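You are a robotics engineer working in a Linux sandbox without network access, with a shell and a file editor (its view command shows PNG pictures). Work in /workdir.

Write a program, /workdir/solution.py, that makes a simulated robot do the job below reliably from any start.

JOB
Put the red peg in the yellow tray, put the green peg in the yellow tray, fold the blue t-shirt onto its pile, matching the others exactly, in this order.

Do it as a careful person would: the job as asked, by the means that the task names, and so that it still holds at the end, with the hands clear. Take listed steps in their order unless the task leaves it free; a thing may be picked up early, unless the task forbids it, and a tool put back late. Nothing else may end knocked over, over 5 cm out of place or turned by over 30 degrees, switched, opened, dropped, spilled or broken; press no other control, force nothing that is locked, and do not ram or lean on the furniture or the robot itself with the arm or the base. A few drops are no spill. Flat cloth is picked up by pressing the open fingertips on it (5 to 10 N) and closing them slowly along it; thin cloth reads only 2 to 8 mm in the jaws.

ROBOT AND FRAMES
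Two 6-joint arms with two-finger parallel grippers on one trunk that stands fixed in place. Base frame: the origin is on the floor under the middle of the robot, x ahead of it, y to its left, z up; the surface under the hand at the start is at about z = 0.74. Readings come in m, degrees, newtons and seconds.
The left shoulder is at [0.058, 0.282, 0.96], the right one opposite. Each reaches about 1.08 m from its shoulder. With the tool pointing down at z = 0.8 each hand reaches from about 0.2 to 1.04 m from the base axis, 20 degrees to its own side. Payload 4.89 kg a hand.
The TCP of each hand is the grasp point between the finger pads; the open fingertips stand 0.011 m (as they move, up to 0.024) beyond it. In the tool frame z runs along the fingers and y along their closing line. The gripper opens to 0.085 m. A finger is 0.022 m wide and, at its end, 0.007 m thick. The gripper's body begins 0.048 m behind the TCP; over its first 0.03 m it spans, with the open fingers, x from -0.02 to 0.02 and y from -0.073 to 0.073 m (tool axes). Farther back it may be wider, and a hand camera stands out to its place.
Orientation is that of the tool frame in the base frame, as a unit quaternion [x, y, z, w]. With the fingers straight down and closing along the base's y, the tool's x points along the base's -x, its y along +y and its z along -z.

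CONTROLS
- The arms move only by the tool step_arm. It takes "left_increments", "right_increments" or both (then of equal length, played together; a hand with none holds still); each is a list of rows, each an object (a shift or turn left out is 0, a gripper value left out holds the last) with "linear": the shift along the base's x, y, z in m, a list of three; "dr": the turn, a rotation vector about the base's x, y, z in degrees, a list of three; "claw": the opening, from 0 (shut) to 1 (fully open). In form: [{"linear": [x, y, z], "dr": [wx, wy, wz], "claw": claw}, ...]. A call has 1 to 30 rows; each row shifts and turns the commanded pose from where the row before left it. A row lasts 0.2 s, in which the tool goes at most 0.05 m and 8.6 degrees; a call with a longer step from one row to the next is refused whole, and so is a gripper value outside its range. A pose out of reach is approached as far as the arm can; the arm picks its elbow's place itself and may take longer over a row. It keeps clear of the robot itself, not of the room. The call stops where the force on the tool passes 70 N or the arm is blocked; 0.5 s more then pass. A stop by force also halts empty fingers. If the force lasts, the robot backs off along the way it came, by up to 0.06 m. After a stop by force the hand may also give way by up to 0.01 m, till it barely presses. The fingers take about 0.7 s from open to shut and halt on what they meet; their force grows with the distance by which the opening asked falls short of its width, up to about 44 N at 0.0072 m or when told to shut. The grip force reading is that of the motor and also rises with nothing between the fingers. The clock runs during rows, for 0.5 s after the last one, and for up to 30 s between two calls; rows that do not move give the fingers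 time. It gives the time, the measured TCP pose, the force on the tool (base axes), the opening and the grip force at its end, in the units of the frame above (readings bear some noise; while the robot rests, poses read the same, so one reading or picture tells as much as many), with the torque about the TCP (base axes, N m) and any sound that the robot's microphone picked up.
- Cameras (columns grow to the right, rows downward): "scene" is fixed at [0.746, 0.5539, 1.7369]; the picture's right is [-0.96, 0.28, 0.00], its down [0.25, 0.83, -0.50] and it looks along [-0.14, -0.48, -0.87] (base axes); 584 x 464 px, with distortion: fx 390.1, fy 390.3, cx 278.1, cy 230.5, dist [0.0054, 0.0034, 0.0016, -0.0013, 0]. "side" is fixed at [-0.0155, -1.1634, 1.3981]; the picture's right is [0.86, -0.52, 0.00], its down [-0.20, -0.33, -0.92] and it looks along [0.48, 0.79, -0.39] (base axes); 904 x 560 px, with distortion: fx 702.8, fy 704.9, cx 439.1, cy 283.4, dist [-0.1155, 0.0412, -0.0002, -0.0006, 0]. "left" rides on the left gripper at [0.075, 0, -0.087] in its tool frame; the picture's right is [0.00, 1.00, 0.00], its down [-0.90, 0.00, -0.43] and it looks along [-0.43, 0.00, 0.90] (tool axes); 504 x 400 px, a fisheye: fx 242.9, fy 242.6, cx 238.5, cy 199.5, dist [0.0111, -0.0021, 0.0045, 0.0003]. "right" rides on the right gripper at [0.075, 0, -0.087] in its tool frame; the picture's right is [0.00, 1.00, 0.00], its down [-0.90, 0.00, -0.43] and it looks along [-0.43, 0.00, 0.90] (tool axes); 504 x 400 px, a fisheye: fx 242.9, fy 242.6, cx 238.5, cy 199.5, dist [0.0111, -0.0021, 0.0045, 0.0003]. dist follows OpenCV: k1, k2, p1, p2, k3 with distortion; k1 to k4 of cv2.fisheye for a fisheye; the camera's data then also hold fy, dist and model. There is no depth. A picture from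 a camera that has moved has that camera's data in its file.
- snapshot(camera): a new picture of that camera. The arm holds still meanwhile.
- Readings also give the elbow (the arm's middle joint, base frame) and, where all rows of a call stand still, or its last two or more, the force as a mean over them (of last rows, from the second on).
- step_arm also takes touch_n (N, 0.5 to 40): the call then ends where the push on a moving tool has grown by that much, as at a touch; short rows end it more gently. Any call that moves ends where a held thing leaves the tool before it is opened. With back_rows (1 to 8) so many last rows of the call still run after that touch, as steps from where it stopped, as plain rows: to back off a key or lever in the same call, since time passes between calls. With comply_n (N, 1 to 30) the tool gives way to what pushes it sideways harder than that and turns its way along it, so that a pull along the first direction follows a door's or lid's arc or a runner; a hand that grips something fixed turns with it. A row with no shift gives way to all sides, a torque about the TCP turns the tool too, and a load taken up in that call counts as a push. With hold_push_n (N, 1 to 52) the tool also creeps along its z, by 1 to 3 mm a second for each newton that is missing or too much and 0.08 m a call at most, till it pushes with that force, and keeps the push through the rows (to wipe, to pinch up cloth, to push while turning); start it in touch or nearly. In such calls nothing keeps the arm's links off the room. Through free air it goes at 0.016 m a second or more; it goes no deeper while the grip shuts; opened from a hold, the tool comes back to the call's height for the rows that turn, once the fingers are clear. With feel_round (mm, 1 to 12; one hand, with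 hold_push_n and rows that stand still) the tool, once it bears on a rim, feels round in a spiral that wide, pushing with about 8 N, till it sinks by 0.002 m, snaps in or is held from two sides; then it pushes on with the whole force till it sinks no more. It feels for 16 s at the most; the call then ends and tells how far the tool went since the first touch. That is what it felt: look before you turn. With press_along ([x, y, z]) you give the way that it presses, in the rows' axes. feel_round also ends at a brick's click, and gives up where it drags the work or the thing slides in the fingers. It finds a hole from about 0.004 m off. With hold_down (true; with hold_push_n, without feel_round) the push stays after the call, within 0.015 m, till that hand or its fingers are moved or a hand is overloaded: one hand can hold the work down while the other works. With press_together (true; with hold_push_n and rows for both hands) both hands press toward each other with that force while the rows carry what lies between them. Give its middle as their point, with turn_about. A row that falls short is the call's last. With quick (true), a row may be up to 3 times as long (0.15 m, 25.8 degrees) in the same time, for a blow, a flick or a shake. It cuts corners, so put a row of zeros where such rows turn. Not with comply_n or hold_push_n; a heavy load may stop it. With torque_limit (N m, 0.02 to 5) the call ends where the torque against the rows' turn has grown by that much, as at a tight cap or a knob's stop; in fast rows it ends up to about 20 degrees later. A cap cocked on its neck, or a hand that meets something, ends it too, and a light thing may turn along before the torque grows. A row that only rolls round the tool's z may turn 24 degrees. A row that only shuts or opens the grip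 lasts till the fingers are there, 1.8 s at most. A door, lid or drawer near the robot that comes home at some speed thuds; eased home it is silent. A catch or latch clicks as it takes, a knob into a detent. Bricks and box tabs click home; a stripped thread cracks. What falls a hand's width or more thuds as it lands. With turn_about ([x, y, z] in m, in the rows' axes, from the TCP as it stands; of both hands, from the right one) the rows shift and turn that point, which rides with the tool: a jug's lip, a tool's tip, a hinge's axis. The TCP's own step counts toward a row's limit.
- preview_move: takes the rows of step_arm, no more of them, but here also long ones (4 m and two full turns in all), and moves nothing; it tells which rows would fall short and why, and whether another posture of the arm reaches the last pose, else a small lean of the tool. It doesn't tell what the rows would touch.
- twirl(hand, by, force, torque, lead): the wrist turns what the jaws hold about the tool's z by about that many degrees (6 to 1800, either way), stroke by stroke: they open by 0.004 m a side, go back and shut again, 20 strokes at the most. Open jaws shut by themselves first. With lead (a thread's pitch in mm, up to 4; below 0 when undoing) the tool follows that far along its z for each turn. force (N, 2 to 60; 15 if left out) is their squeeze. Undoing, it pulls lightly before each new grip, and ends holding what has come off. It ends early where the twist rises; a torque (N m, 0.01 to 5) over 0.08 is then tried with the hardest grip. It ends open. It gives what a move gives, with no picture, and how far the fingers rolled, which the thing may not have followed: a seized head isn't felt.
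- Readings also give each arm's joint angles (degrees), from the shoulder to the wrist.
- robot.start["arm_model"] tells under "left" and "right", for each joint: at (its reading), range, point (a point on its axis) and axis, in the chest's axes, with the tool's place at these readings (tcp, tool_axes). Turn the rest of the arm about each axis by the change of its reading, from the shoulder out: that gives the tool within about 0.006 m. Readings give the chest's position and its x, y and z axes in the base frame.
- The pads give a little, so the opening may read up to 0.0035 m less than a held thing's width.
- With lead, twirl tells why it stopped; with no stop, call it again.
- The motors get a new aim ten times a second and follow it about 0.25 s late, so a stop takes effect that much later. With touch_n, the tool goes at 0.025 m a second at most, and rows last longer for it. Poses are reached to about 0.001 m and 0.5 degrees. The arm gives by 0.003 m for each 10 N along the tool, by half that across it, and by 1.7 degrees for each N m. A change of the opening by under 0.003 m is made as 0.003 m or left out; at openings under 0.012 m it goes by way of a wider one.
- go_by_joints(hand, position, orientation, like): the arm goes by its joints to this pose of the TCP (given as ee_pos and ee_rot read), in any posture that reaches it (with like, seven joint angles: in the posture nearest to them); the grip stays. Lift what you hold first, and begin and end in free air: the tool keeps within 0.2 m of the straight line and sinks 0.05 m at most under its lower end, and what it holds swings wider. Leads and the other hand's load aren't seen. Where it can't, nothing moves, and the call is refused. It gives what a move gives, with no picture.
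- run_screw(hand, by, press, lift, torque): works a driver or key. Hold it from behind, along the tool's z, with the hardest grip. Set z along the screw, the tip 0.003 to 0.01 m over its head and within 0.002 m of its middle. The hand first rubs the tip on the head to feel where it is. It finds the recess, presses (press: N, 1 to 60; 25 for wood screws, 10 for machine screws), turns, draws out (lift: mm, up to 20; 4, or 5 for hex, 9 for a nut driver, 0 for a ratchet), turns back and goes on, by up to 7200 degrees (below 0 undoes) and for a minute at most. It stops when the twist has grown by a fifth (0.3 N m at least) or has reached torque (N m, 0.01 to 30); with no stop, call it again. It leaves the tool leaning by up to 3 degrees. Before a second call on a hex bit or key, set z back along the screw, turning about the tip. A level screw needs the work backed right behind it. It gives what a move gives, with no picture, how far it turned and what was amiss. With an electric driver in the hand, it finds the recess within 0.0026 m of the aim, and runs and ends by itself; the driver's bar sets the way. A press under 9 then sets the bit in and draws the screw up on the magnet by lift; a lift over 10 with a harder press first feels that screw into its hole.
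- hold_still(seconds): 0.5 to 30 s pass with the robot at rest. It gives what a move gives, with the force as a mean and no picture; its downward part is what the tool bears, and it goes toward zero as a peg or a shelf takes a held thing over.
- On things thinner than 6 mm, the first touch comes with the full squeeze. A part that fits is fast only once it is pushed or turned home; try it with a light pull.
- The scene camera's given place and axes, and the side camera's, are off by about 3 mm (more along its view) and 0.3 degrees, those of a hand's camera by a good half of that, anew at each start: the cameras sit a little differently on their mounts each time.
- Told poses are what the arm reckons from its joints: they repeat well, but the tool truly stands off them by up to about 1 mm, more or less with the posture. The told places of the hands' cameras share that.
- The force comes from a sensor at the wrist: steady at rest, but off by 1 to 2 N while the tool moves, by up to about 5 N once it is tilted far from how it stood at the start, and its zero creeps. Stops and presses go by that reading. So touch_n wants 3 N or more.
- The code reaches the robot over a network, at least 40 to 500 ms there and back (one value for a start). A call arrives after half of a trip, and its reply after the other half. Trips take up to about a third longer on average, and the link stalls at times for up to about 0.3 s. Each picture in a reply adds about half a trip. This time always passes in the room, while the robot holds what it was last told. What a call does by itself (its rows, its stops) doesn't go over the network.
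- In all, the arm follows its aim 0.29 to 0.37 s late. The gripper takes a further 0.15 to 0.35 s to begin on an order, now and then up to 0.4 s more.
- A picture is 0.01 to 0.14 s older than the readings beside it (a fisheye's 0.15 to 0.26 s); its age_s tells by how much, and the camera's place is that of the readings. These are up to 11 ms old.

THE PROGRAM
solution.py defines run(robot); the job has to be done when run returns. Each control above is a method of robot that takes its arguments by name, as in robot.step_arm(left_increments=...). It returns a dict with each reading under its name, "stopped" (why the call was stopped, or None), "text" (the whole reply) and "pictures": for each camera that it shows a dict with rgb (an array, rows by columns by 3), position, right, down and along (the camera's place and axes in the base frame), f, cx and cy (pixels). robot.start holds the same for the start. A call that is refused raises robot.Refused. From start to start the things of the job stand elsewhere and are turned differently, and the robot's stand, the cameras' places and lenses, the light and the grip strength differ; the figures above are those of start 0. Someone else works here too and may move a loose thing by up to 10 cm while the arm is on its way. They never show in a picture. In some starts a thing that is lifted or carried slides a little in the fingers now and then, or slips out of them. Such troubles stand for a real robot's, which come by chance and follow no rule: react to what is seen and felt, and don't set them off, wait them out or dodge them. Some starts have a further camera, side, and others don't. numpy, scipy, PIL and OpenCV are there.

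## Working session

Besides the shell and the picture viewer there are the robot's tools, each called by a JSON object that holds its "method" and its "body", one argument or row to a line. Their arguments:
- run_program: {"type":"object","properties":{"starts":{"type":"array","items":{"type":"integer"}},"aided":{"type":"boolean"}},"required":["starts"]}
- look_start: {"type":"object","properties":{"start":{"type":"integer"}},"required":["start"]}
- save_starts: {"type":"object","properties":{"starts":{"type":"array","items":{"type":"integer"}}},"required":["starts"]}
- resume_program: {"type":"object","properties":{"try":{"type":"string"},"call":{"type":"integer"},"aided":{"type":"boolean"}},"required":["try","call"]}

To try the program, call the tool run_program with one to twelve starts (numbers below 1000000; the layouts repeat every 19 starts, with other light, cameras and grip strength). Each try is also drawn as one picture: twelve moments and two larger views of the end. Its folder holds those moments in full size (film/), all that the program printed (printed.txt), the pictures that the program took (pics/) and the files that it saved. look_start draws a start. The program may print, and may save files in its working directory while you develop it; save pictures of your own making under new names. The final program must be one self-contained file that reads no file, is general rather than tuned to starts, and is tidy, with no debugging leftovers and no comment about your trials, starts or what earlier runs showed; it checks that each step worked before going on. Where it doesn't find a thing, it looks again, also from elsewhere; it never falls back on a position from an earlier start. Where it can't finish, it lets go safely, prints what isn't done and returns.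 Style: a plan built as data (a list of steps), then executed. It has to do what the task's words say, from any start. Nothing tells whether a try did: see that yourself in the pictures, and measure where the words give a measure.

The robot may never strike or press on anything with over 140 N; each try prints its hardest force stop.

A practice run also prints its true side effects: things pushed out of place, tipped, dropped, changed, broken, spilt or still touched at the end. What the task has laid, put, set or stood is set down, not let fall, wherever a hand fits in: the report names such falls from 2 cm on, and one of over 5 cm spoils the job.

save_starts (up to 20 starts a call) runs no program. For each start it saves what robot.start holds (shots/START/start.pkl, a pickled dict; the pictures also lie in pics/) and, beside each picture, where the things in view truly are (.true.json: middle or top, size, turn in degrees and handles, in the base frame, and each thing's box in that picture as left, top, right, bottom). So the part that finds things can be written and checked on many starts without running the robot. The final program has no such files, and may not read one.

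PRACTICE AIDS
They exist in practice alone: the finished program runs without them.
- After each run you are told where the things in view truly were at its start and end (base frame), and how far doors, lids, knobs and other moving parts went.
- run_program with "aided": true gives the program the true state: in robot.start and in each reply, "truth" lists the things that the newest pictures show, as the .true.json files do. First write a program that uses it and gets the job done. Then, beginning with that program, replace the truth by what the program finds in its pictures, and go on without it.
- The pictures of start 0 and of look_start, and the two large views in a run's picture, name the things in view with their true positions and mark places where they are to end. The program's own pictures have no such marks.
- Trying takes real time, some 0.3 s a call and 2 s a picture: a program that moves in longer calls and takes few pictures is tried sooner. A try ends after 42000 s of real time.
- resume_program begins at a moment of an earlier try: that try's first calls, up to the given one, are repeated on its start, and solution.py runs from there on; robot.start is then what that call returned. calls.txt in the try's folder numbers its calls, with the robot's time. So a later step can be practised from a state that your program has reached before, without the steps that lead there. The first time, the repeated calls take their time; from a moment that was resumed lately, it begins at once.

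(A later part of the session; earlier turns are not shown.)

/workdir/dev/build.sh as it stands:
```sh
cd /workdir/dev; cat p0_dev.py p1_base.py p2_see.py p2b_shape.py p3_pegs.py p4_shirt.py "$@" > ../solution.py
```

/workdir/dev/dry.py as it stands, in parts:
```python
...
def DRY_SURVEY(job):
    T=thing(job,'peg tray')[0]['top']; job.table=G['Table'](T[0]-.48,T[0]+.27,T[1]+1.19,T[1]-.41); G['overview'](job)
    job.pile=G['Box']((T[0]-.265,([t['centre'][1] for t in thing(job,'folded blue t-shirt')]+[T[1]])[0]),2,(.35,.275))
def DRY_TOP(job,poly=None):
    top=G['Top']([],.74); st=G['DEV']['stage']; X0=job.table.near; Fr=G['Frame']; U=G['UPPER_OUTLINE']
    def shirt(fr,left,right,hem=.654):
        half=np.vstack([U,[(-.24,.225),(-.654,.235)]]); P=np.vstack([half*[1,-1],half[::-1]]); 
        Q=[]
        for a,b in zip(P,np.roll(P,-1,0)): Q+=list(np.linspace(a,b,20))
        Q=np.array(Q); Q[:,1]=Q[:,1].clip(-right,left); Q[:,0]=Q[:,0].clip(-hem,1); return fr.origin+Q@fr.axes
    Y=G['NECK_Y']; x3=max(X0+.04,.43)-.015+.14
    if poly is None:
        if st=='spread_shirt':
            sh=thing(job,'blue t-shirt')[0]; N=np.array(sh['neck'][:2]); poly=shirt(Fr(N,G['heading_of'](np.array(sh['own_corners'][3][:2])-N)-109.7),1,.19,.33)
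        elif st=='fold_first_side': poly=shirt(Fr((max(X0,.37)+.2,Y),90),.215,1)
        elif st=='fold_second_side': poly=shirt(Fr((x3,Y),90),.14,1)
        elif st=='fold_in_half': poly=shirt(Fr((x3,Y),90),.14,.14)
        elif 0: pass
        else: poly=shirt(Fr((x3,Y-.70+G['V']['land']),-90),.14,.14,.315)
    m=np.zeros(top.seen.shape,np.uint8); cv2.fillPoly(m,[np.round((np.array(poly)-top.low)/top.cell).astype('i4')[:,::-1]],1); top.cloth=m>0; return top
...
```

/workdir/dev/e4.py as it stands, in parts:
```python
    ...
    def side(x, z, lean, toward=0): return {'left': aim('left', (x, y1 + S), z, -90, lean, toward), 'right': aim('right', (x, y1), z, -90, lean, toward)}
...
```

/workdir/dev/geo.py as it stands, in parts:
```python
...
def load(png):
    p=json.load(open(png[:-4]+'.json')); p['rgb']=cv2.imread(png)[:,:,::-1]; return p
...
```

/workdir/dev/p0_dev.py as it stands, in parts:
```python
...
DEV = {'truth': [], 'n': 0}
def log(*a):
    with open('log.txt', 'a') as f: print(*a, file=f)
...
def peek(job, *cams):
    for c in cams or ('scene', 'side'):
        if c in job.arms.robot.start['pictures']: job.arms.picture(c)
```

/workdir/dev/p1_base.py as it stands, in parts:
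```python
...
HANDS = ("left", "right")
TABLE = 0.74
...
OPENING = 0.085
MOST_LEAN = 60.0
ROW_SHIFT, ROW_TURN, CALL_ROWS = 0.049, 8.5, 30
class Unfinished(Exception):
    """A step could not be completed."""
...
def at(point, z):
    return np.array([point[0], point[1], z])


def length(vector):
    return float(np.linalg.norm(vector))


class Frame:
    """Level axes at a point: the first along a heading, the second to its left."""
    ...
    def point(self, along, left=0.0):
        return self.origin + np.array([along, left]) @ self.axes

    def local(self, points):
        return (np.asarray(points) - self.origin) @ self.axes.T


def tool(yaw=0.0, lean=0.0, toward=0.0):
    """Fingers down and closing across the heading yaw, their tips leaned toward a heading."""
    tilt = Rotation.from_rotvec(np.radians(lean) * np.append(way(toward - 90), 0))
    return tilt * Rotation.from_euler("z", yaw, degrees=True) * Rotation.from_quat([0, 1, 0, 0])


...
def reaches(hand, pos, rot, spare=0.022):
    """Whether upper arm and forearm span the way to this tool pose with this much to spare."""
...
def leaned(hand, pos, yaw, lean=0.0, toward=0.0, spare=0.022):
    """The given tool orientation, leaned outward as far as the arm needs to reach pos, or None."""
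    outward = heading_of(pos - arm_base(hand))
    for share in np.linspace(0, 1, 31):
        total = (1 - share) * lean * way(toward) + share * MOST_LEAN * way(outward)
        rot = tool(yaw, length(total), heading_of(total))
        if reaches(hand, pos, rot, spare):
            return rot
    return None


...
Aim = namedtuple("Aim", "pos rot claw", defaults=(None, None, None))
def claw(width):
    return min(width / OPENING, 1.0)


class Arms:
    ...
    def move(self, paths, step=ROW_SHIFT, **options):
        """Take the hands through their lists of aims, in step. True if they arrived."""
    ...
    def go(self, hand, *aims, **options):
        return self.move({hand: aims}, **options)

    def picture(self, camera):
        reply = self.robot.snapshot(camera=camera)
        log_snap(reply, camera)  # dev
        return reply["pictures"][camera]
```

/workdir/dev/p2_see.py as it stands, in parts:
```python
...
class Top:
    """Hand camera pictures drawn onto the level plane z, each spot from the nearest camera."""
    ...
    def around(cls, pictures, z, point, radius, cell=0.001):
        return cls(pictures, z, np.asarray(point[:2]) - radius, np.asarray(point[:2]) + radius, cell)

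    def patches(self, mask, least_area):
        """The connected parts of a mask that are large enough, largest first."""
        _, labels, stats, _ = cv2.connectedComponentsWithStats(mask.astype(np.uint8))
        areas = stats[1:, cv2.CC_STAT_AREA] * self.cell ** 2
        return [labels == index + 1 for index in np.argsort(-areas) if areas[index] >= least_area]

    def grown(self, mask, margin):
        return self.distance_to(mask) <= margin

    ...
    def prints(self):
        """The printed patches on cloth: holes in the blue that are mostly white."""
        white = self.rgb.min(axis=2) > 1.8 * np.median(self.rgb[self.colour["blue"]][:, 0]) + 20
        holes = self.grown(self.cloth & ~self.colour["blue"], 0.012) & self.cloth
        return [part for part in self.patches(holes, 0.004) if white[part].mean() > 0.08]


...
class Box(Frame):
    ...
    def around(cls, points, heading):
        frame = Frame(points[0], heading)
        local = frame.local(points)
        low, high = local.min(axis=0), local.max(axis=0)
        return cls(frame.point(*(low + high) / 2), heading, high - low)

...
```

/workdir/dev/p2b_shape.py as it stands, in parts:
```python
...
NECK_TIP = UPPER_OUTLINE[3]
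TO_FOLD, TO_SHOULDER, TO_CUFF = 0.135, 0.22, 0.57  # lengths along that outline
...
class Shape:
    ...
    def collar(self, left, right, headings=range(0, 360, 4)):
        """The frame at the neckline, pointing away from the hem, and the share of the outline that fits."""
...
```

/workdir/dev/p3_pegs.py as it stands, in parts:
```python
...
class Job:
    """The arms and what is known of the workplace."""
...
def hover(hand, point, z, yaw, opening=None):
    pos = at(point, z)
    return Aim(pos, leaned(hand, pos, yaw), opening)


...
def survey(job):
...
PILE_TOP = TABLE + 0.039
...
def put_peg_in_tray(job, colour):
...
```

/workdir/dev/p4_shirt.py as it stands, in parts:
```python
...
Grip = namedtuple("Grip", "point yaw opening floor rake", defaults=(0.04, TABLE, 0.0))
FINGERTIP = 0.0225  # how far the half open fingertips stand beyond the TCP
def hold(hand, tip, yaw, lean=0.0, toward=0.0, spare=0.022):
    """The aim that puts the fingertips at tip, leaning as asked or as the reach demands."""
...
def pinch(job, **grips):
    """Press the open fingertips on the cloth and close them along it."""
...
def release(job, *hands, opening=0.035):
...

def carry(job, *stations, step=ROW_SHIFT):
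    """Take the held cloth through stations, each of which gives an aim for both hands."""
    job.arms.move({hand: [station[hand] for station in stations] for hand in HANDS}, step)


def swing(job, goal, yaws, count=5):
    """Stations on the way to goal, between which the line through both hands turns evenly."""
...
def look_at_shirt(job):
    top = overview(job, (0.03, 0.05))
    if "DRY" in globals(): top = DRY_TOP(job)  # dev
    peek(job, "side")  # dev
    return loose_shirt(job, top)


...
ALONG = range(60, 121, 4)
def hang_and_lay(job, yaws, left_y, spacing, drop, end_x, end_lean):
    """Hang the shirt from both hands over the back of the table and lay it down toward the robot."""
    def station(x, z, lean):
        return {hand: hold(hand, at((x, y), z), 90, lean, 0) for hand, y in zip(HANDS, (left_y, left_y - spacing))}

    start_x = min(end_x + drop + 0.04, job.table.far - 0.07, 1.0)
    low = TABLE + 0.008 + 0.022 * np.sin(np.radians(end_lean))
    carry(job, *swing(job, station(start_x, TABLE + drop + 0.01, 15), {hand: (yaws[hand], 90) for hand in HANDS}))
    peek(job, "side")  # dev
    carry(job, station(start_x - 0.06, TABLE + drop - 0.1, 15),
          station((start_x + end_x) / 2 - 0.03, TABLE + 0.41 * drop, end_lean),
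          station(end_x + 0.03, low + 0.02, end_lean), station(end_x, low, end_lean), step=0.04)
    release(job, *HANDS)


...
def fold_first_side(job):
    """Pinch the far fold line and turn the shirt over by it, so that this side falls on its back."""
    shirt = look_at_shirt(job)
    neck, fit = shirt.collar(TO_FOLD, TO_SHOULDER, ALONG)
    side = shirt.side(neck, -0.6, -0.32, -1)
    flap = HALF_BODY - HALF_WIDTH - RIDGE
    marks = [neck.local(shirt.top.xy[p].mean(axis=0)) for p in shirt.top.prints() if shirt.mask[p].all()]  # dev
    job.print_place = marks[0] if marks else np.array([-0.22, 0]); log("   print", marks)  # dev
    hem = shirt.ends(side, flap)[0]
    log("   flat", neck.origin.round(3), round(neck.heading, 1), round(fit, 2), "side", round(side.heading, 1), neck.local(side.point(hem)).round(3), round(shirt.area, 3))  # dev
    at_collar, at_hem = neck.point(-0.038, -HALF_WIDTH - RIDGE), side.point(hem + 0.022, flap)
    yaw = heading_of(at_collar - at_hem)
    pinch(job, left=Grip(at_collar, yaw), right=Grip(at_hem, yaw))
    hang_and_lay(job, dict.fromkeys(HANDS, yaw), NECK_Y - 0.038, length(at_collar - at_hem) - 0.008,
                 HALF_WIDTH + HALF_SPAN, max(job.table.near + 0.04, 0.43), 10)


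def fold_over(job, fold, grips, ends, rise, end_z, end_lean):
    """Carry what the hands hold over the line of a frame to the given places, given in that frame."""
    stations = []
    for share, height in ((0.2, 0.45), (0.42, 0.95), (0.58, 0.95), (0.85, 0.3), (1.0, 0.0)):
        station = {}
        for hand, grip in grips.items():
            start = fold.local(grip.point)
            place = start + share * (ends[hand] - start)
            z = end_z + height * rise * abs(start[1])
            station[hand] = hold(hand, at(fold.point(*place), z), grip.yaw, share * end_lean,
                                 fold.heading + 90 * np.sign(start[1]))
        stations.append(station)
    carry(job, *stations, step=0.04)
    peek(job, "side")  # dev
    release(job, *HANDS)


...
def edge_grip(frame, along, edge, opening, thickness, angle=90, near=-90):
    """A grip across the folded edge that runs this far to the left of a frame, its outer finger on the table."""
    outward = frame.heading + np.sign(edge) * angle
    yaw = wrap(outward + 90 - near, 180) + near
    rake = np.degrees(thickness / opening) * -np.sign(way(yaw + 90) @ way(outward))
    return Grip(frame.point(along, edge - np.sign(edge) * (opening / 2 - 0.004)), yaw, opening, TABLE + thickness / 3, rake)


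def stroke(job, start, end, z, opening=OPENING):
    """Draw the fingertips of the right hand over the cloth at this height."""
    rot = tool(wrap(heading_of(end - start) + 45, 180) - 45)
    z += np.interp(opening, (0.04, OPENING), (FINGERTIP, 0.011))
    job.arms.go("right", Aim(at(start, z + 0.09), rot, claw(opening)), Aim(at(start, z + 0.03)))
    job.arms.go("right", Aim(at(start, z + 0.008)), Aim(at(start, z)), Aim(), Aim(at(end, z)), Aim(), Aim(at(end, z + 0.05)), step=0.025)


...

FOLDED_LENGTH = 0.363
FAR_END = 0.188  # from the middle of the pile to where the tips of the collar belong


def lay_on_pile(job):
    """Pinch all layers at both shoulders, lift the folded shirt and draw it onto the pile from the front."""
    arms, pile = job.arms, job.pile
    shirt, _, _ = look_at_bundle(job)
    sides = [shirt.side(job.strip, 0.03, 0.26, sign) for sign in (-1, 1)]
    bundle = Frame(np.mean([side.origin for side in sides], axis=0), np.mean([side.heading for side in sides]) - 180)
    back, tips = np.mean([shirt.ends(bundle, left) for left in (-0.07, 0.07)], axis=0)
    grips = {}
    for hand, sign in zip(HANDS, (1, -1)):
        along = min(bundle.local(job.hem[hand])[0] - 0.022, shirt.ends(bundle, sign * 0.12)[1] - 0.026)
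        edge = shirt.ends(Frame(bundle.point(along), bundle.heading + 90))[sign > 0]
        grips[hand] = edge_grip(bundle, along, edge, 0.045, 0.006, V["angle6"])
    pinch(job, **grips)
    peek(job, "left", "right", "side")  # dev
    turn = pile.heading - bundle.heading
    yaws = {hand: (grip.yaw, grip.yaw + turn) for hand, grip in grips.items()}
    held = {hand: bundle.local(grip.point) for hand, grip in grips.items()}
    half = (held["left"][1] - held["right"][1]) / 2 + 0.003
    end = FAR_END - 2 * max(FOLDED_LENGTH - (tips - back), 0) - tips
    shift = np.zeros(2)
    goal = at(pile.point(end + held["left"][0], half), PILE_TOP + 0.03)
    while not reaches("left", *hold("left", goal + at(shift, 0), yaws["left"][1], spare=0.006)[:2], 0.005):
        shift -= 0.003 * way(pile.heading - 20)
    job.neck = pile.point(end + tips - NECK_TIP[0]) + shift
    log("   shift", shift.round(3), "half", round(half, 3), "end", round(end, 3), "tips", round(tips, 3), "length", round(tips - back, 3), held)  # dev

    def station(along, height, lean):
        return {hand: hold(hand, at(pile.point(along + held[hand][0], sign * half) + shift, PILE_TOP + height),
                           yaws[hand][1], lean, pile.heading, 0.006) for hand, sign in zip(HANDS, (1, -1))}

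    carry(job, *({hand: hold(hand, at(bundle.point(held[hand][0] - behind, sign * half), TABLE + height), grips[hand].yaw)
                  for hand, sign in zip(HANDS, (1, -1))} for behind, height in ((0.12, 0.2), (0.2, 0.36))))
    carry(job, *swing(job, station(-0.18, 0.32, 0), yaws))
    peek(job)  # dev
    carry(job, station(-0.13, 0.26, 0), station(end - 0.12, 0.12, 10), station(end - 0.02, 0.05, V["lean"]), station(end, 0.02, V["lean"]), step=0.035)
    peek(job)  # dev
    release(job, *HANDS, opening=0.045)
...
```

View /tmp/a.png

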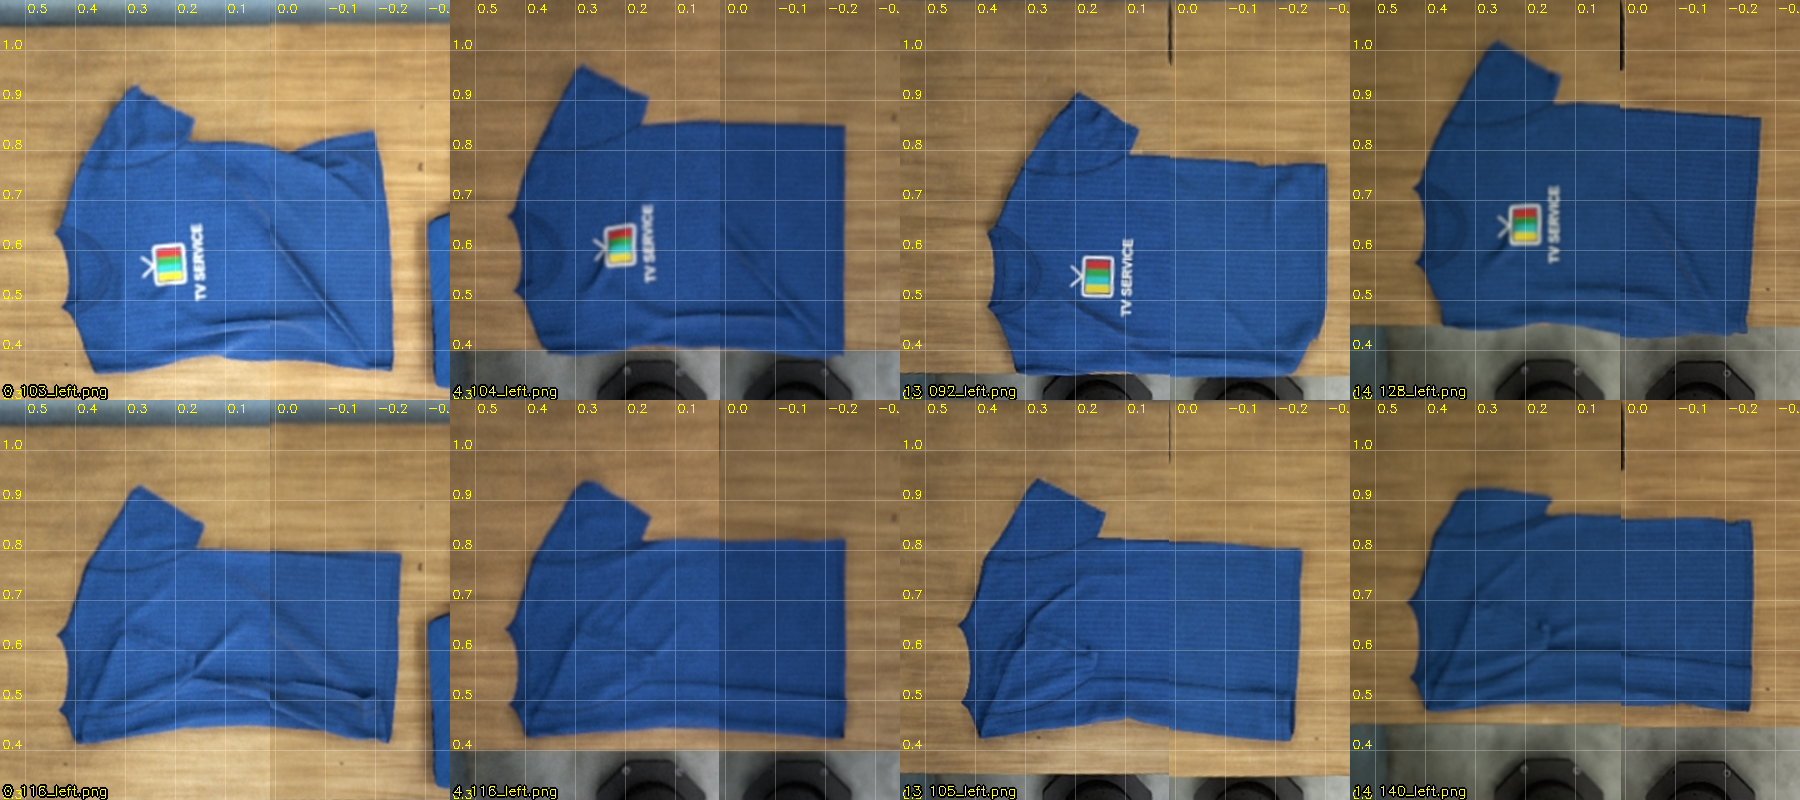

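```bash
cd /workdir && cp dev/p4_shirt.py dev/p4_shirt_011.txt && python - <<'EOF'
s=open('dev/p4_shirt.py').read()
s=s.replace('''def carry(job, *stations, step=ROW_SHIFT):
    """Take the held cloth through stations, each of which gives an aim for both hands."""
    job.arms.move({hand: [station[hand] for station in stations] for hand in HANDS}, step)''','''def carry(job, *stations, step=ROW_SHIFT):
    """Take the held cloth through stations, each of which gives an aim for the hands that hold it."""
    job.arms.move({hand: [station[hand] for station in stations] for hand in stations[0]}, step)''')
s=s.replace('''    start_x = min(end_x + drop + 0.04, job.table.far - 0.07, 1.0)''','''    start_x = min(end_x + drop + 0.04, job.table.far - 0.07, 1.02)''')
s=s.replace('''    carry(job, station(start_x - 0.06, TABLE + drop - 0.1, 15),
          station((start_x + end_x) / 2 - 0.03, TABLE + 0.41 * drop, end_lean),''','''    carry(job, station(start_x - 0.075, TABLE + drop - 0.07, 15),
          station((start_x + end_x) / 2 - 0.03, TABLE + 0.43 * drop, end_lean),''')
s=s.replace("max(job.table.near + 0.04, 0.43), 10)","max(job.table.near + 0.03, 0.43), 10)")
s=s.replace('''    marks = [neck.local(shirt.top.xy[p].mean(axis=0)) for p in shirt.top.prints() if shirt.mask[p].all()]  # dev
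    job.print_place = marks[0] if marks else np.array([-0.22, 0]); log("   print", marks)  # dev
''','')
s=s.replace("def fold_over(job, fold, grips, ends, rise, end_z, end_lean):","def fold_over(job, fold, grips, ends, rise, end_z, end_lean, turn=0):")
s=s.replace("z), grip.yaw, share * end_lean,","z), grip.yaw + share * turn * (1 if hand == 'left' else -1), share * end_lean,")
i=s.index("def stroke(")
s=s[:i]+'''FOLDED_LENGTH = 0.363
BOTH_HALVES = 0.65  # the lengths of the upper and the lower half together
FAR_END = 0.188  # from the middle of the pile to where the tips of the collar belong
HEM_PLACE = FAR_END + BOTH_HALVES - 2 * FOLDED_LENGTH
PRINT = np.array([-0.216, 0.005])  # from the neckline
CORNER = 0.12  # from the middle of the fold to where it is held


def farthest_hang(pile):
    """How far along the pile the left hand can hold the hanging shirt."""
    for along in np.arange(FAR_END + 0.015, -0.1, -0.005):
        if reaches("left", *hold("left", at(pile.point(along, CORNER), PILE_TOP + 0.34), 90, spare=0.007)[:2], 0.006):
            return along
    raise Unfinished("the pile is out of reach")


def fold_in_half(job):
    """Take both shoulders and lay them on the hem."""
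    shirt = look_at_shirt(job)
    neck, fit = shirt.collar(TO_FOLD, TO_FOLD, ALONG)
    sides = {"left": shirt.side(neck, -0.6, -0.08, -1), "right": shirt.side(neck, -0.6, -0.08, 1)}
    strip = Frame(np.mean([side.origin for side in sides.values()], axis=0), np.mean([side.heading for side in sides.values()]))
    note(lambda: ("   strip", neck.origin.round(3), round(neck.heading, 1), round(fit, 2), [round(float(s.heading), 1) for s in sides.values()], strip.local(neck.origin).round(3), "widths", [np.round(shirt.ends(Frame(strip.point(u), strip.heading + 90)), 3).tolist() for u in (-0.035, -0.15, -0.3, -0.45, -0.6)]))  # dev
    spare = farthest_hang(job.pile) - 0.015 - HEM_PLACE
    upper = min((BOTH_HALVES + spare) / 2, FOLDED_LENGTH) if spare > -0.025 else 0.3
    upper = max(upper, 0.325) if spare > -0.025 else upper
    land = (0.04 if not V["turn5"] else 0.0) + 2 * (0.355 - upper)
    log("   spare", round(spare, 3), "upper", round(upper, 3), "land", round(land, 3))  # dev
    fold = Frame(strip.point(NECK_TIP[0] - upper), strip.heading - 90)
    edges = shirt.ends(Frame(strip.point(-0.04), strip.heading + 90))
    grips, ends, hems = {}, {}, []
    for hand, edge in zip(HANDS, edges):
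        hem, shoulder = shirt.ends(strip, np.sign(edge) * 0.12)
        log("     ", hand, round(hem, 3), round(shoulder, 3))  # dev
        grips[hand] = edge_grip(strip, shoulder - 0.028, edge, 0.04, 0.003, 90, 90 if V["turn5"] and hand == "right" else -90)
        hems.append(sides[hand].point(hem))
        ends[hand] = fold.local(sides[hand].point(hem + land, -np.sign(edge) * 0.013))
    job.strip = Frame(np.mean(hems, axis=0), strip.heading)
    pinch(job, **grips)
    fold_over(job, fold, grips, ends, 0.93, TABLE + 0.026, 25, V["turn5"])


def print_on(top, mask):
    marks = [top.xy[printed].mean(axis=0) for printed in top.prints() if mask[printed].mean() > 0.9]
    return marks[0] if marks else None


def lay_on_pile(job):
    """Pinch both ends of the fold, let the shirt hang from it and lay it on the pile, far end first."""
    pile = job.pile
    shirt = look_at_shirt(job)
    middle = job.strip.point(0.15)
    fold = shirt.side(Frame(middle, job.strip.heading - 90), -0.11, 0.11, 1)
    across = Frame(middle, fold.heading)
    edge = across.local(fold.origin)[1]
    right_end, left_end = shirt.ends(across, edge - 0.035)
    bundle = Frame(across.point((left_end + right_end) / 2, edge), fold.heading - 90)
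    mark = print_on(Top(job.pictures, TABLE + 0.025), shirt.top.grown(shirt.mask, 0.02))
    upper = bundle.local(mark)[0] - PRINT[0] + NECK_TIP[0] if "DRY" not in globals() else 0.345
    lower = BOTH_HALVES - upper
    note(lambda: ("   bundle", bundle.origin.round(3), round(bundle.heading, 1), "width", round(left_end - right_end, 3), "upper", round(upper, 3), "print", bundle.local(mark).round(3), "lengths", [np.round(shirt.ends(bundle, s), 3).tolist() for s in (0.12, 0.071, 0, -0.071, -0.12)]))  # dev
    half = (left_end - right_end) / 2 - 0.022
    lefts = {"left": half, "right": -half} if V["hands6"] == 2 else {"right": 0.0}
    if V["pinch6"] == "end":
        grips = {hand: edge_grip(across, (left_end + right_end) / 2 + left, edge, 0.045, 0.006, 90, V["near6"]) for hand, left in lefts.items()}
    else:
        grips = {hand: edge_grip(bundle, 0.022, left + np.sign(left) * 0.022, 0.045, 0.006, 90, V["near6"]) for hand, left in lefts.items()}
    pinch(job, **grips)
    yaws = {hand: (grip.yaw, grip.yaw + pile.heading - bundle.heading) for hand, grip in grips.items()}
    drop = max(upper, lower) - 0.025
    farthest = farthest_hang(pile) if V["hands6"] == 2 else 0.25
    near_end = HEM_PLACE - lower if upper < FOLDED_LENGTH - 0.008 else FAR_END - (FOLDED_LENGTH + upper) / 2
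    start = min(near_end + 0.025 + drop + 0.015, farthest)
    end = min(near_end + 0.025, start - drop - 0.005)
    job.neck = pile.point(end - 0.025 + upper - NECK_TIP[0])
    job.hem = end - 0.025 + lower
    log("   start", round(start, 3), "end", round(end, 3), "drop", round(drop, 3), "hem", round(job.hem, 3))  # dev

    def station(along, height, lean=0.0):
        return {hand: hold(hand, at(pile.point(along, np.sign(left) * min(abs(left), CORNER + 0.004)), PILE_TOP + height),
                           yaws[hand][1], lean, pile.heading, 0.007) for hand, left in lefts.items()}

    carry(job, *({hand: hold(hand, at(bundle.point(along, left), TABLE + height), grips[hand].yaw) for hand, left in lefts.items()}
                 for along, height in ((0.12, 0.18), (0.2, drop + 0.08))))
    peek(job)  # dev
    goal = station(start - 0.08, drop + 0.04)
    carry(job, *(swing(job, goal, yaws) if V["hands6"] == 2 else [goal]))
    carry(job, station(start, drop + 0.02), step=0.025)
    peek(job)  # dev
    carry(job, station(start - 0.01, drop), station((start + end) / 2 - 0.01, drop / 2 + 0.01, V["lean6"]),
          station(end + 0.025, 0.04, V["lean6"]), station(end, 0.016, V["lean6"]), step=0.03)
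    peek(job)  # dev
    release(job, *lefts, opening=0.04)


def look_at_pile(job):
    pile = job.pile
    job.arms.move({"left": [Aim(at((0.55, 0.15), 1.15), tool(), 1.0)],
                   "right": [hover("right", pile.point(0.03), 1.18, pile.heading, 1.0)]})
    top = Top.around([job.arms.picture("right")], PILE_TOP + 0.02, pile.origin, 0.36, 0.0015)
    peek(job)  # dev
    if "DRY" in globals(): return job.neck  # dev
    mark = print_on(top, top.cloth)
    note(lambda: ("   on pile", *(f(pile.local(top.xy[top.patches(top.cloth, 0.02)[0]]), axis=0).round(3) for f in (np.min, np.max)), "neck", pile.local(mark - PRINT @ pile.axes).round(3), "reckoned", pile.local(job.neck).round(3)))  # dev
    return job.neck if mark is None else mark - PRINT @ pile.axes


def draw_out(job):
    """Draw the upper half of the shirt forward until its collar lies on those of the pile."""
    pile = job.pile
    if job.hem < HEM_PLACE - 0.025:
        neck = look_at_pile(job)
        slide(job, pile.point(job.hem - 0.018), (HEM_PLACE - job.hem) * pile.axes[0], OPENING)
    for _ in range(2):
        neck = look_at_pile(job)
        error = pile.point(FAR_END - NECK_TIP[0]) - neck
        log("   draw", pile.local(neck).round(3), error.round(3))  # dev
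        if length(error) < 0.008 or length(error) > 0.2:
            return
        front = Frame(neck, pile.heading)
        if V["pull"] == "centre":
            slide(job, front.point(-0.025), error, OPENING)
        elif V["pull"] == "shoulders":
            for left in (0.085, -0.085):
                slide(job, front.point(-0.025 + (left < 0) * 0.3 * error[0], left), error * (0.7 if left < 0 else 1), 0.04)
        else:
            pinch(job, right=Grip(front.point(-0.025), pile.heading, 0.035, PILE_TOP + 0.002))
            start = job.arms.pos["right"]
            job.arms.go("right", Aim(start + [0, 0, 0.02]), Aim(start + at(error, 0.02)), Aim(start + at(error, 0.005)), step=0.025)
            release(job, "right", opening=0.04)
        job.neck = neck + error
    look_at_pile(job)  # dev


def slide(job, start, by, opening):
    rot = tool(job.pile.heading)
    z = PILE_TOP + 0.001 + np.interp(opening, (0.04, OPENING), (FINGERTIP, 0.011))
    job.arms.go("right", Aim(at(start, z + 0.09), rot, claw(opening)), Aim(at(start, z + 0.04)))
    job.arms.go("right", Aim(at(start, z + 0.01)), Aim(at(start, z)), Aim(), Aim(at(start + by, z)), step=0.018)
    job.arms.go("right", Aim(at(start + by, z + 0.06)))


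'''
open('dev/p4_shirt.py','w').write(s)
s=open('dev/p1_base.py').read()
s=s.replace("MOST_LEAN = 60.0","MOST_LEAN = 76.0").replace("np.linspace(0, 1, 31)","np.linspace(0, 1, 39)")
open('dev/p1_base.py','w').write(s)
s=open('dev/p0_dev.py').read()
s+='''def note(f):
    try: log(*f())
    except Exception as e: log('   note failed', repr(e))
'''
open('dev/p0_dev.py','w').write(s)
EOF
cat > dev/e7.py <<'EOF'
V = {}
BASE = dict(turn5=0, hands6=2, pinch6='end', near6=0, lean6=10, pull='centre')
VARIANTS = {0: dict(turn5=180), 1: {}, 5: dict(hands6=1), 4: dict(lean6=25), 13: dict(pinch6='side', near6=-90, pull='pinch'), 14: {}}
STARTS = {0.5833: 0, 0.5542: 1, 0.6604: 2, 0.6826: 3, 0.614: 4, 0.5296: 5, 0.5288: 6, 0.4187: 7, 0.6126: 8, 0.6709: 9, 0.5623: 10, 0.5207: 11, 0.6293: 12, 0.6236: 13, 0.6528: 14}
def run(robot):
    job = Job(robot); k = STARTS.get(robot.start['left_ee_pos'][0])
    V.update(BASE); V.update(VARIANTS.get(k, {}))
    try:
        if 'DRY' in globals(): DRY_SURVEY(job)
        else:
            survey(job)
            for c in ('red', 'green'): put_peg_in_tray(job, c)
    except Unfinished as e:
        print('pegs:', e)
    try:
        for stage in (spread_shirt, fold_first_side, fold_second_side, fold_in_half, lay_on_pile, draw_out):
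            log('STAGE', stage.__name__); DEV['stage'] = stage.__name__; stage(job)
    except Exception as e:
        import traceback; log(traceback.format_exc()); print(repr(e))
        if 'DRY' in globals(): raise
EOF
sed -i "s/Y-.70+G\['V'\]\['land'\]/Y-.66/; s/max(X0+.04,.43)/max(X0+.03,.43)/" dev/dry.py; sh dev/build.sh e7.py; rm -f tmp/log.txt; python dev/dry.py 0 1 4 5 13 14 2 16; grep -E "spare|start " tmp/log.txt
```

```text
start 0
  call 46 fold_in_half carry 798  clear 0.039 (5, 6)
  call 53 lay_on_pile pinch 895  clear 0.038 (5, 6)
  call 54 lay_on_pile pinch 895  clear 0.038 (5, 6)
  call 62 lay_on_pile carry 917  clear 0.008 (6, 0)
  call 65 lay_on_pile release 920  clear 0.007 (6, 0)
  t 118.0
start 1
  call 46 fold_in_half carry 798  clear 0.040 (5, 6)
  call 53 lay_on_pile pinch 895  clear 0.038 (5, 6)
  call 54 lay_on_pile pinch 895  clear 0.038 (5, 6)
  call 62 lay_on_pile carry 917  right use 0.75 [ -67.  -23.   83.   92.   81. -158.] [ -24.    9.  163.  144.   90. -116.] clear -0.025 (6, 0)
  call 65 lay_on_pile release 920  right use 0.22 [ -69.  -41.  155.  117.   81. -160.] [ -67.  -23.  163.  144.   81. -158.] clear -0.029 (8, 0)
  call 66 draw_out look_at_pile 942  clear 0.001 (8, 0)
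  t 116.8
start 4
  call 46 fold_in_half carry 798  clear 0.040 (5, 6)
  call 53 lay_on_pile pinch 895  clear 0.038 (5, 6)
  call 54 lay_on_pile pinch 895  clear 0.038 (5, 6)
  call 62 lay_on_pile carry 917  clear -0.006 (5, 0)
  call 65 lay_on_pile release 920  clear -0.006 (5, 0)
  call 66 draw_out look_at_pile 942  clear 0.036 (5, 1)
  t 116.4
start 5
  call 46 fold_in_half carry 798  clear 0.040 (5, 6)
  t 115.8
start 13
  call 46 fold_in_half carry 798  clear 0.040 (5, 6)
  call 62 lay_on_pile carry 917  clear -0.003 (5, 0)
  call 65 lay_on_pile release 920  clear -0.006 (5, 1)
  call 66 draw_out look_at_pile 942  clear 0.005 (8, 0)
  t 118.1
start 14
  call 44 fold_in_half pinch 866  clear 0.037 (3, 6)
  call 46 fold_in_half carry 798  clear 0.039 (5, 6)
  call 53 lay_on_pile pinch 895  clear 0.037 (5, 6)
  call 54 lay_on_pile pinch 895  clear 0.037 (5, 6)
  call 55 lay_on_pile carry 910  clear 0.039 (5, 6)
  call 62 lay_on_pile carry 917  clear 0.006 (5, 1)
  call 65 lay_on_pile release 920  clear 0.002 (5, 1)
  call 66 draw_out look_at_pile 939  clear 0.033 (5, 1)
  t 125.6
start 2
  call 46 fold_in_half carry 798  clear 0.040 (5, 6)
  call 53 lay_on_pile pinch 895  clear 0.038 (5, 6)
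  call 54 lay_on_pile pinch 895  clear 0.038 (5, 6)
  call 62 lay_on_pile carry 917  clear 0.011 (5, 1)
  call 65 lay_on_pile release 920  clear 0.006 (5, 1)
  call 66 draw_out look_at_pile 942  clear 0.038 (5, 1)
  t 117.0
start 16
  call 46 fold_in_half carry 798  clear 0.039 (5, 6)
  call 53 lay_on_pile pinch 895  clear 0.038 (5, 6)
  call 54 lay_on_pile pinch 895  clear 0.038 (5, 6)
  call 62 lay_on_pile carry 917  clear 0.011 (5, 1)
  call 65 lay_on_pile release 920  clear 0.006 (5, 1)
  call 66 draw_out look_at_pile 939  clear 0.038 (5, 1)
  t 125.6
   spare 0.076 upper 0.363 land -0.016
   start 0.167 end -0.168 drop 0.32 hem 0.112
   spare 0.076 upper 0.363 land 0.024
   start 0.167 end -0.168 drop 0.32 hem 0.112
   spare 0.046 upper 0.348 land 0.054
   start 0.167 end -0.168 drop 0.32 hem 0.112
   spare 0.076 upper 0.363 land 0.024
   start 0.167 end -0.168 drop 0.32 hem 0.112
   spare 0.016 upper 0.333 land 0.084
   start 0.143 end -0.182 drop 0.32 hem 0.098
   spare -0.074 upper 0.3 land 0.15
   start 0.053 end -0.272 drop 0.32 hem 0.008
   spare 0.036 upper 0.343 land 0.064
   start 0.163 end -0.168 drop 0.32 hem 0.112
   spare -0.019 upper 0.325 land 0.1
   start 0.108 end -0.217 drop 0.32 hem 0.063
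```

```bash
cd /workdir && cat > dev/t1.py <<'EOF'
import numpy as np
G={'DRY':True}; exec(open('solution.py').read(),G); K={'np':np}; exec(open('dev/kin.py').read(),K)
hold,at=G['hold'],G['at']
P={0:(.514,-.444),1:(.471,-.409),2:(.56,-.574),4:(.611,-.525),5:(.517,-.503),11:(.513,-.527),13:(.572,-.586),14:(.664,-.576),16:(.616,-.575)}
E={14:-.27,16:-.217,13:-.19}
for k,p in P.items():
    x=p[0]-.005+E.get(k,-.16); out=[]
    for yl,yr in ((90,90),(-90,-90)):
      for ll,lt,rl,rt in ((0,0,0,0),(20,-90,0,0),(35,-90,0,0),(35,-90,15,90),(35,-90,15,-90),(45,-90,0,0),(35,-90,10,0)):
        L=hold('left',at((x,p[1]+.12),.795),yl,ll,lt,.007); R=hold('right',at((x,p[1]-.12),.795),yr,rl,rt,.007)
        c=K['clearance'](L[:2],R[:2]); out.append(f'{c[0]:.3f}{int(c[1][0])}{int(c[1][1])}')
      out.append(str([K['joints'](h,*A[:2])[0].round().astype(int).tolist() for h,A in (('left',L),('right',R))]))
      print(k,yl,*out); out=[]
EOF
python dev/t1.py; python - <<'EOF'
import pickle
s=pickle.load(open('/workdir/shots/0/start.pkl','rb'))
for h in ('left','right'):
    m=s['arm_model'][h]; print([ (j['range']) for j in (m['joints'] if 'joints' in m else m)] if isinstance(m,dict) and 'joints' in m else m)
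EOF
```

```text
0 90 0.05860 0.06660 0.07980 0.06880 0.08885 0.08080 0.06780 [[52, 45, 94, 168, 69, 148], [-59, -7, 156, 154, 81, -149]]
0 -90 0.05860 0.06660 0.08160 0.07860 0.09160 0.09360 0.07860 [[52, 45, 94, 168, 69, -32], [-59, -7, 156, 154, 81, 31]]
1 90 0.01660 0.03380 0.03680 0.03280 0.05480 0.04680 0.03380 [[53, 41, 103, 174, 70, 149], [-65, -22, 163, 145, 81, -154]]
1 -90 0.01660 0.04160 0.06460 0.06860 0.06760 0.07960 0.07160 [[53, 41, 103, 174, 70, -31], [-65, -22, 163, 145, 81, 26]]
2 90 0.05151 0.05750 0.07950 0.08050 0.06985 0.09660 0.08050 [[55, 60, 63, 153, 71, 151], [-63, 9, 139, 152, 81, -153]]
2 -90 0.05151 0.05750 0.07950 0.08050 0.07950 0.09660 0.08050 [[55, 60, 63, 153, 71, -29], [-63, 9, 139, 152, 81, 27]]
4 90 0.08365 0.11850 0.13985 0.14050 0.08985 0.15985 0.14050 [[50, 57, 68, 154, 68, 146], [-53, 11, 137, 154, 82, -142]]
4 -90 0.08365 0.11850 0.14050 0.14050 0.10878 0.14978 0.14050 [[50, 57, 68, 154, 68, -34], [-53, 11, 137, 154, 82, 38]]
5 90 0.04251 0.05160 0.06060 0.05660 0.06860 0.07160 0.05660 [[55, 51, 83, 163, 71, 150], [-64, -1, 151, 154, 81, -154]]
5 -90 0.04251 0.05160 0.06060 0.05660 0.06860 0.07160 0.05660 [[55, 51, 83, 163, 71, -30], [-64, -1, 151, 154, 81, 26]]
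11 90 0.02951 0.04360 0.04860 0.04560 0.05660 0.05860 0.04460 [[56, 53, 78, 161, 71, 151], [-67, 0, 149, 153, 81, -157]]
11 -90 0.02951 0.04360 0.04860 0.04560 0.05660 0.05860 0.04460 [[56, 53, 78, 161, 71, -29], [-67, 0, 149, 153, 81, 23]]
13 90 0.03351 0.03950 0.06050 0.06150 0.06050 0.07360 0.06250 [[57, 61, 62, 152, 72, 152], [-66, 8, 139, 152, 81, -156]]
13 -90 0.03351 0.03950 0.06050 0.06150 0.06050 0.07360 0.06250 [[57, 61, 62, 152, 72, -28], [-66, 8, 139, 152, 81, 24]]
14 90 0.04651 0.05250 0.07340 0.07550 0.06785 0.08960 0.07550 [[56, 60, 63, 153, 71, 151], [-64, 9, 139, 152, 81, -154]]
14 -90 0.04651 0.05250 0.07340 0.07550 0.07450 0.08960 0.07550 [[56, 60, 63, 153, 71, -29], [-64, 9, 139, 152, 81, 26]]
16 90 0.05051 0.05650 0.07850 0.07950 0.06885 0.09560 0.07950 [[56, 60, 62, 153, 71, 151], [-63, 9, 139, 152, 81, -153]]
16 -90 0.05051 0.05650 0.07850 0.07950 0.07850 0.09560 0.07950 [[56, 60, 62, 153, 71, -29], [-63, 9, 139, 152, 81, 27]]
{'at': [0.94, 5.81, 0.0, 96.78, 102.6, 89.73, 1.12], 'range': [[-170.0, 170.0], [-95.0, 112.0], [0.0, 0.0], [2.0, 164.0], [-66.0, 273.0], [-170.0, 170.0], [-175.0, 175.0]], 'point': [[0.06, 0.42, 0.0], [0.0577, 0.282, 0.0], [0.0577, 0.282, 0.0], [0.1029, 0.4123, 0.4228], [0.4854, 0.406, 0.3374], [0.4834, 0.279, 0.3374], [0.5833, 0.2769, 0.2374]], 'axis': [[0.0, 0.0, -1.0], [0.0164, 0.9999, 0.0], [0.0, 0.0, 0.0], [0.0164, 0.9999, 0.0], [-0.0164, -0.9999, 0.0], [0.9999, -0.0164, 0.0001], [0.0, 0.0047, 1.0]], 'slides': [False, False, False, False, False, False, False], 'tcp': [0.5833, 0.2763, 0.0953], 'tool_axes': [[-1.0, -0.0032, 0.0], [-0.0032, 1.0, -0.0047], [0.0, -0.0047, -1.0]]}
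{'at': [18.7, 12.65, 0.0, 97.23, 109.91, 90.01, 18.66], 'range': [[-170.0, 170.0], [-95.0, 112.0], [0.0, 0.0], [2.0, 164.0], [-66.0, 273.0], [-170.0, 170.0], [-175.0, 175.0]], 'point': [[0.06, -0.42, 0.0], [0.0158, -0.2893, 0.0], [0.0158, -0.2893, 0.0], [0.1459, -0.3835, 0.4147], [0.4951, -0.2653, 0.2814], [0.4544, -0.145, 0.2814], [0.5491, -0.113, 0.1814]], 'axis': [[0.0, 0.0, 1.0], [-0.3206, 0.9472, 0.0], [0.0, 0.0, 0.0], [-0.3206, 0.9472, 0.0], [0.3206, -0.9472, 0.0], [-0.9472, -0.3206, -0.0005], [0.0006, -0.0001, -1.0]], 'slides': [False, False, False, False, False, False, False], 'tcp': [0.5492, -0.113, 0.0394], 'tool_axes': [[-1.0, -0.0007, -0.0006], [-0.0007, 1.0, -0.0001], [0.0006, -0.0001, -1.0]]}
```

```bash
cd /workdir && python - <<'EOF'
s=open('dev/p4_shirt.py').read()
s=s.replace('''edge, 0.045, 0.006, 90, V["near6"]) for hand, left in lefts.items()}
    else:''','''edge, 0.045, 0.006, 90, -180 * (hand == "left")) for hand, left in lefts.items()}
    else:''').replace('''0.045, 0.006, 90, V["near6"]) for hand''','''0.045, 0.006, 90, -90) for hand''')
s=s.replace('''    def station(along, height, lean=0.0):
        return {hand: hold(hand, at(pile.point(along, np.sign(left) * min(abs(left), CORNER + 0.004)), PILE_TOP + height),
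                           yaws[hand][1], lean, pile.heading, 0.007) for hand, left in lefts.items()}
''','''    def station(along, height, share=0.0):
        leans = {"left": (35 * share, -90 + V["lean6"]), "right": (V["lean6"] * share, 0)}
        return {hand: hold(hand, at(pile.point(along, np.sign(left) * min(abs(left), CORNER + 0.004)), PILE_TOP + height),
                           yaws[hand][1], *leans[hand], 0.007) for hand, left in lefts.items()}
''')
s=s.replace('''drop / 2 + 0.01, V["lean6"]),
          station(end + 0.025, 0.04, V["lean6"]), station(end, 0.016, V["lean6"]), step=0.03)''','''drop / 2 + 0.01, 0.7),
          station(end + 0.025, 0.04, 1), station(end, 0.018, 1), step=0.03)''')
open('dev/p4_shirt.py','w').write(s)
EOF
sed -i "s/near6=0, lean6=10/lean6=0/; s/near6=-90, //; s/hands6=1)/hands6=1, lean6=10)/" dev/e7.py; sh dev/build.sh e7.py; rm -f tmp/log.txt; python dev/dry.py 0 1 4 5 13 14 2 16 | grep -v "clear 0.0[34]"; grep -E "^[0-9]+ \[(carry<lay|release<lay|look_at_pile)" tmp/log.txt | head -12 | cut -c1-170
```

```text
start 0
  t 119.8
start 1
  t 118.6
start 4
  t 118.2
start 5
  t 115.8
start 13
  call 65 lay_on_pile release 921  clear 0.007 (8, 0)
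  call 66 draw_out look_at_pile 943  clear 0.020 (8, 0)
  t 118.1
start 14
  t 127.4
start 2
  t 118.8
start 16
  t 127.4
55 [carry<lay_on_pile] t=96.1 rows=10 wall=0 stop=None | l [0.671, -0.132, 1.162] Fz 0.0 w 0.0852 ff 0.1 | r [0.436, -0.135, 1.163] Fz 0.0 w 0.0852 ff 0.0
58 [carry<lay_on_pile] t=100.1 rows=15 wall=0 stop=None | l [0.592, -0.315, 1.16] Fz 0.0 w 0.0852 ff 0.1 | r [0.606, -0.56, 1.162] Fz 0.0 w 0.0852 ff 0.0
59 [carry<lay_on_pile] t=101.6 rows=4 wall=0 stop=None | l [0.671, -0.311, 1.138] Fz 0.0 w 0.0852 ff 0.1 | r [0.686, -0.557, 1.142] Fz 0.0 w 0.0852 ff 0.0
62 [carry<lay_on_pile] t=106.2 rows=18 wall=0 stop=None | l [0.343, -0.318, 0.815] Fz 0.0 w 0.0852 ff 0.1 | r [0.351, -0.569, 0.82] Fz 0.0 w 0.0852 ff 0.0
65 [release<lay_on_pile] t=107.8 rows=3 wall=0 stop=None | l [0.336, -0.279, 0.879] Fz 0.0 w 0.0852 ff 0.1 | r [0.351, -0.569, 0.89] Fz 0.0 w 0.0852 ff 0.0
66 [look_at_pile<draw_out] t=110.9 rows=12 wall=0 stop=None | l [0.55, 0.15, 1.15] Fz 0.0 w 0.0852 ff 0.1 | r [0.545, -0.443, 1.18] Fz 0.0 w 0.0852 ff 0.0
73 [look_at_pile<draw_out] t=119.3 rows=8 wall=0 stop=None | l [0.55, 0.15, 1.15] Fz 0.0 w 0.0852 ff 0.1 | r [0.545, -0.443, 1.18] Fz 0.0 w 0.0852 ff 0.0
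131 [carry<lay_on_pile] t=94.9 rows=10 wall=0 stop=None | l [0.671, -0.132, 1.162] Fz 0.0 w 0.0852 ff 0.1 | r [0.436, -0.135, 1.163] Fz 0.0 w 0.0852 ff 0.0
134 [carry<lay_on_pile] t=98.9 rows=15 wall=0 stop=None | l [0.545, -0.283, 1.161] Fz 0.0 w 0.0852 ff 0.1 | r [0.556, -0.525, 1.162] Fz 0.0 w 0.0852 ff 0.0
135 [carry<lay_on_pile] t=100.4 rows=4 wall=0 stop=None | l [0.623, -0.278, 1.14] Fz 0.0 w 0.0852 ff 0.1 | r [0.636, -0.522, 1.142] Fz 0.0 w 0.0852 ff 0.0
138 [carry<lay_on_pile] t=105.0 rows=18 wall=0 stop=None | l [0.293, -0.283, 0.815] Fz 0.0 w 0.0852 ff 0.1 | r [0.301, -0.534, 0.82] Fz 0.0 w 0.0852 ff 0.0
141 [release<lay_on_pile] t=106.6 rows=3 wall=0 stop=None | l [0.286, -0.244, 0.879] Fz 0.0 w 0.0852 ff 0.1 | r [0.301, -0.534, 0.89] Fz 0.0 w 0.0852 ff 0.0
```

```bash
cd /workdir && sed -i "s/13: dict(pinch6='side', pull='pinch')/13: dict(pull='pinch')/" dev/e7.py && sh dev/build.sh e7.py; python dev/dry.py 13 | grep -v "clear 0.0[34]"
```

```text
start 13
  t 119.9
```

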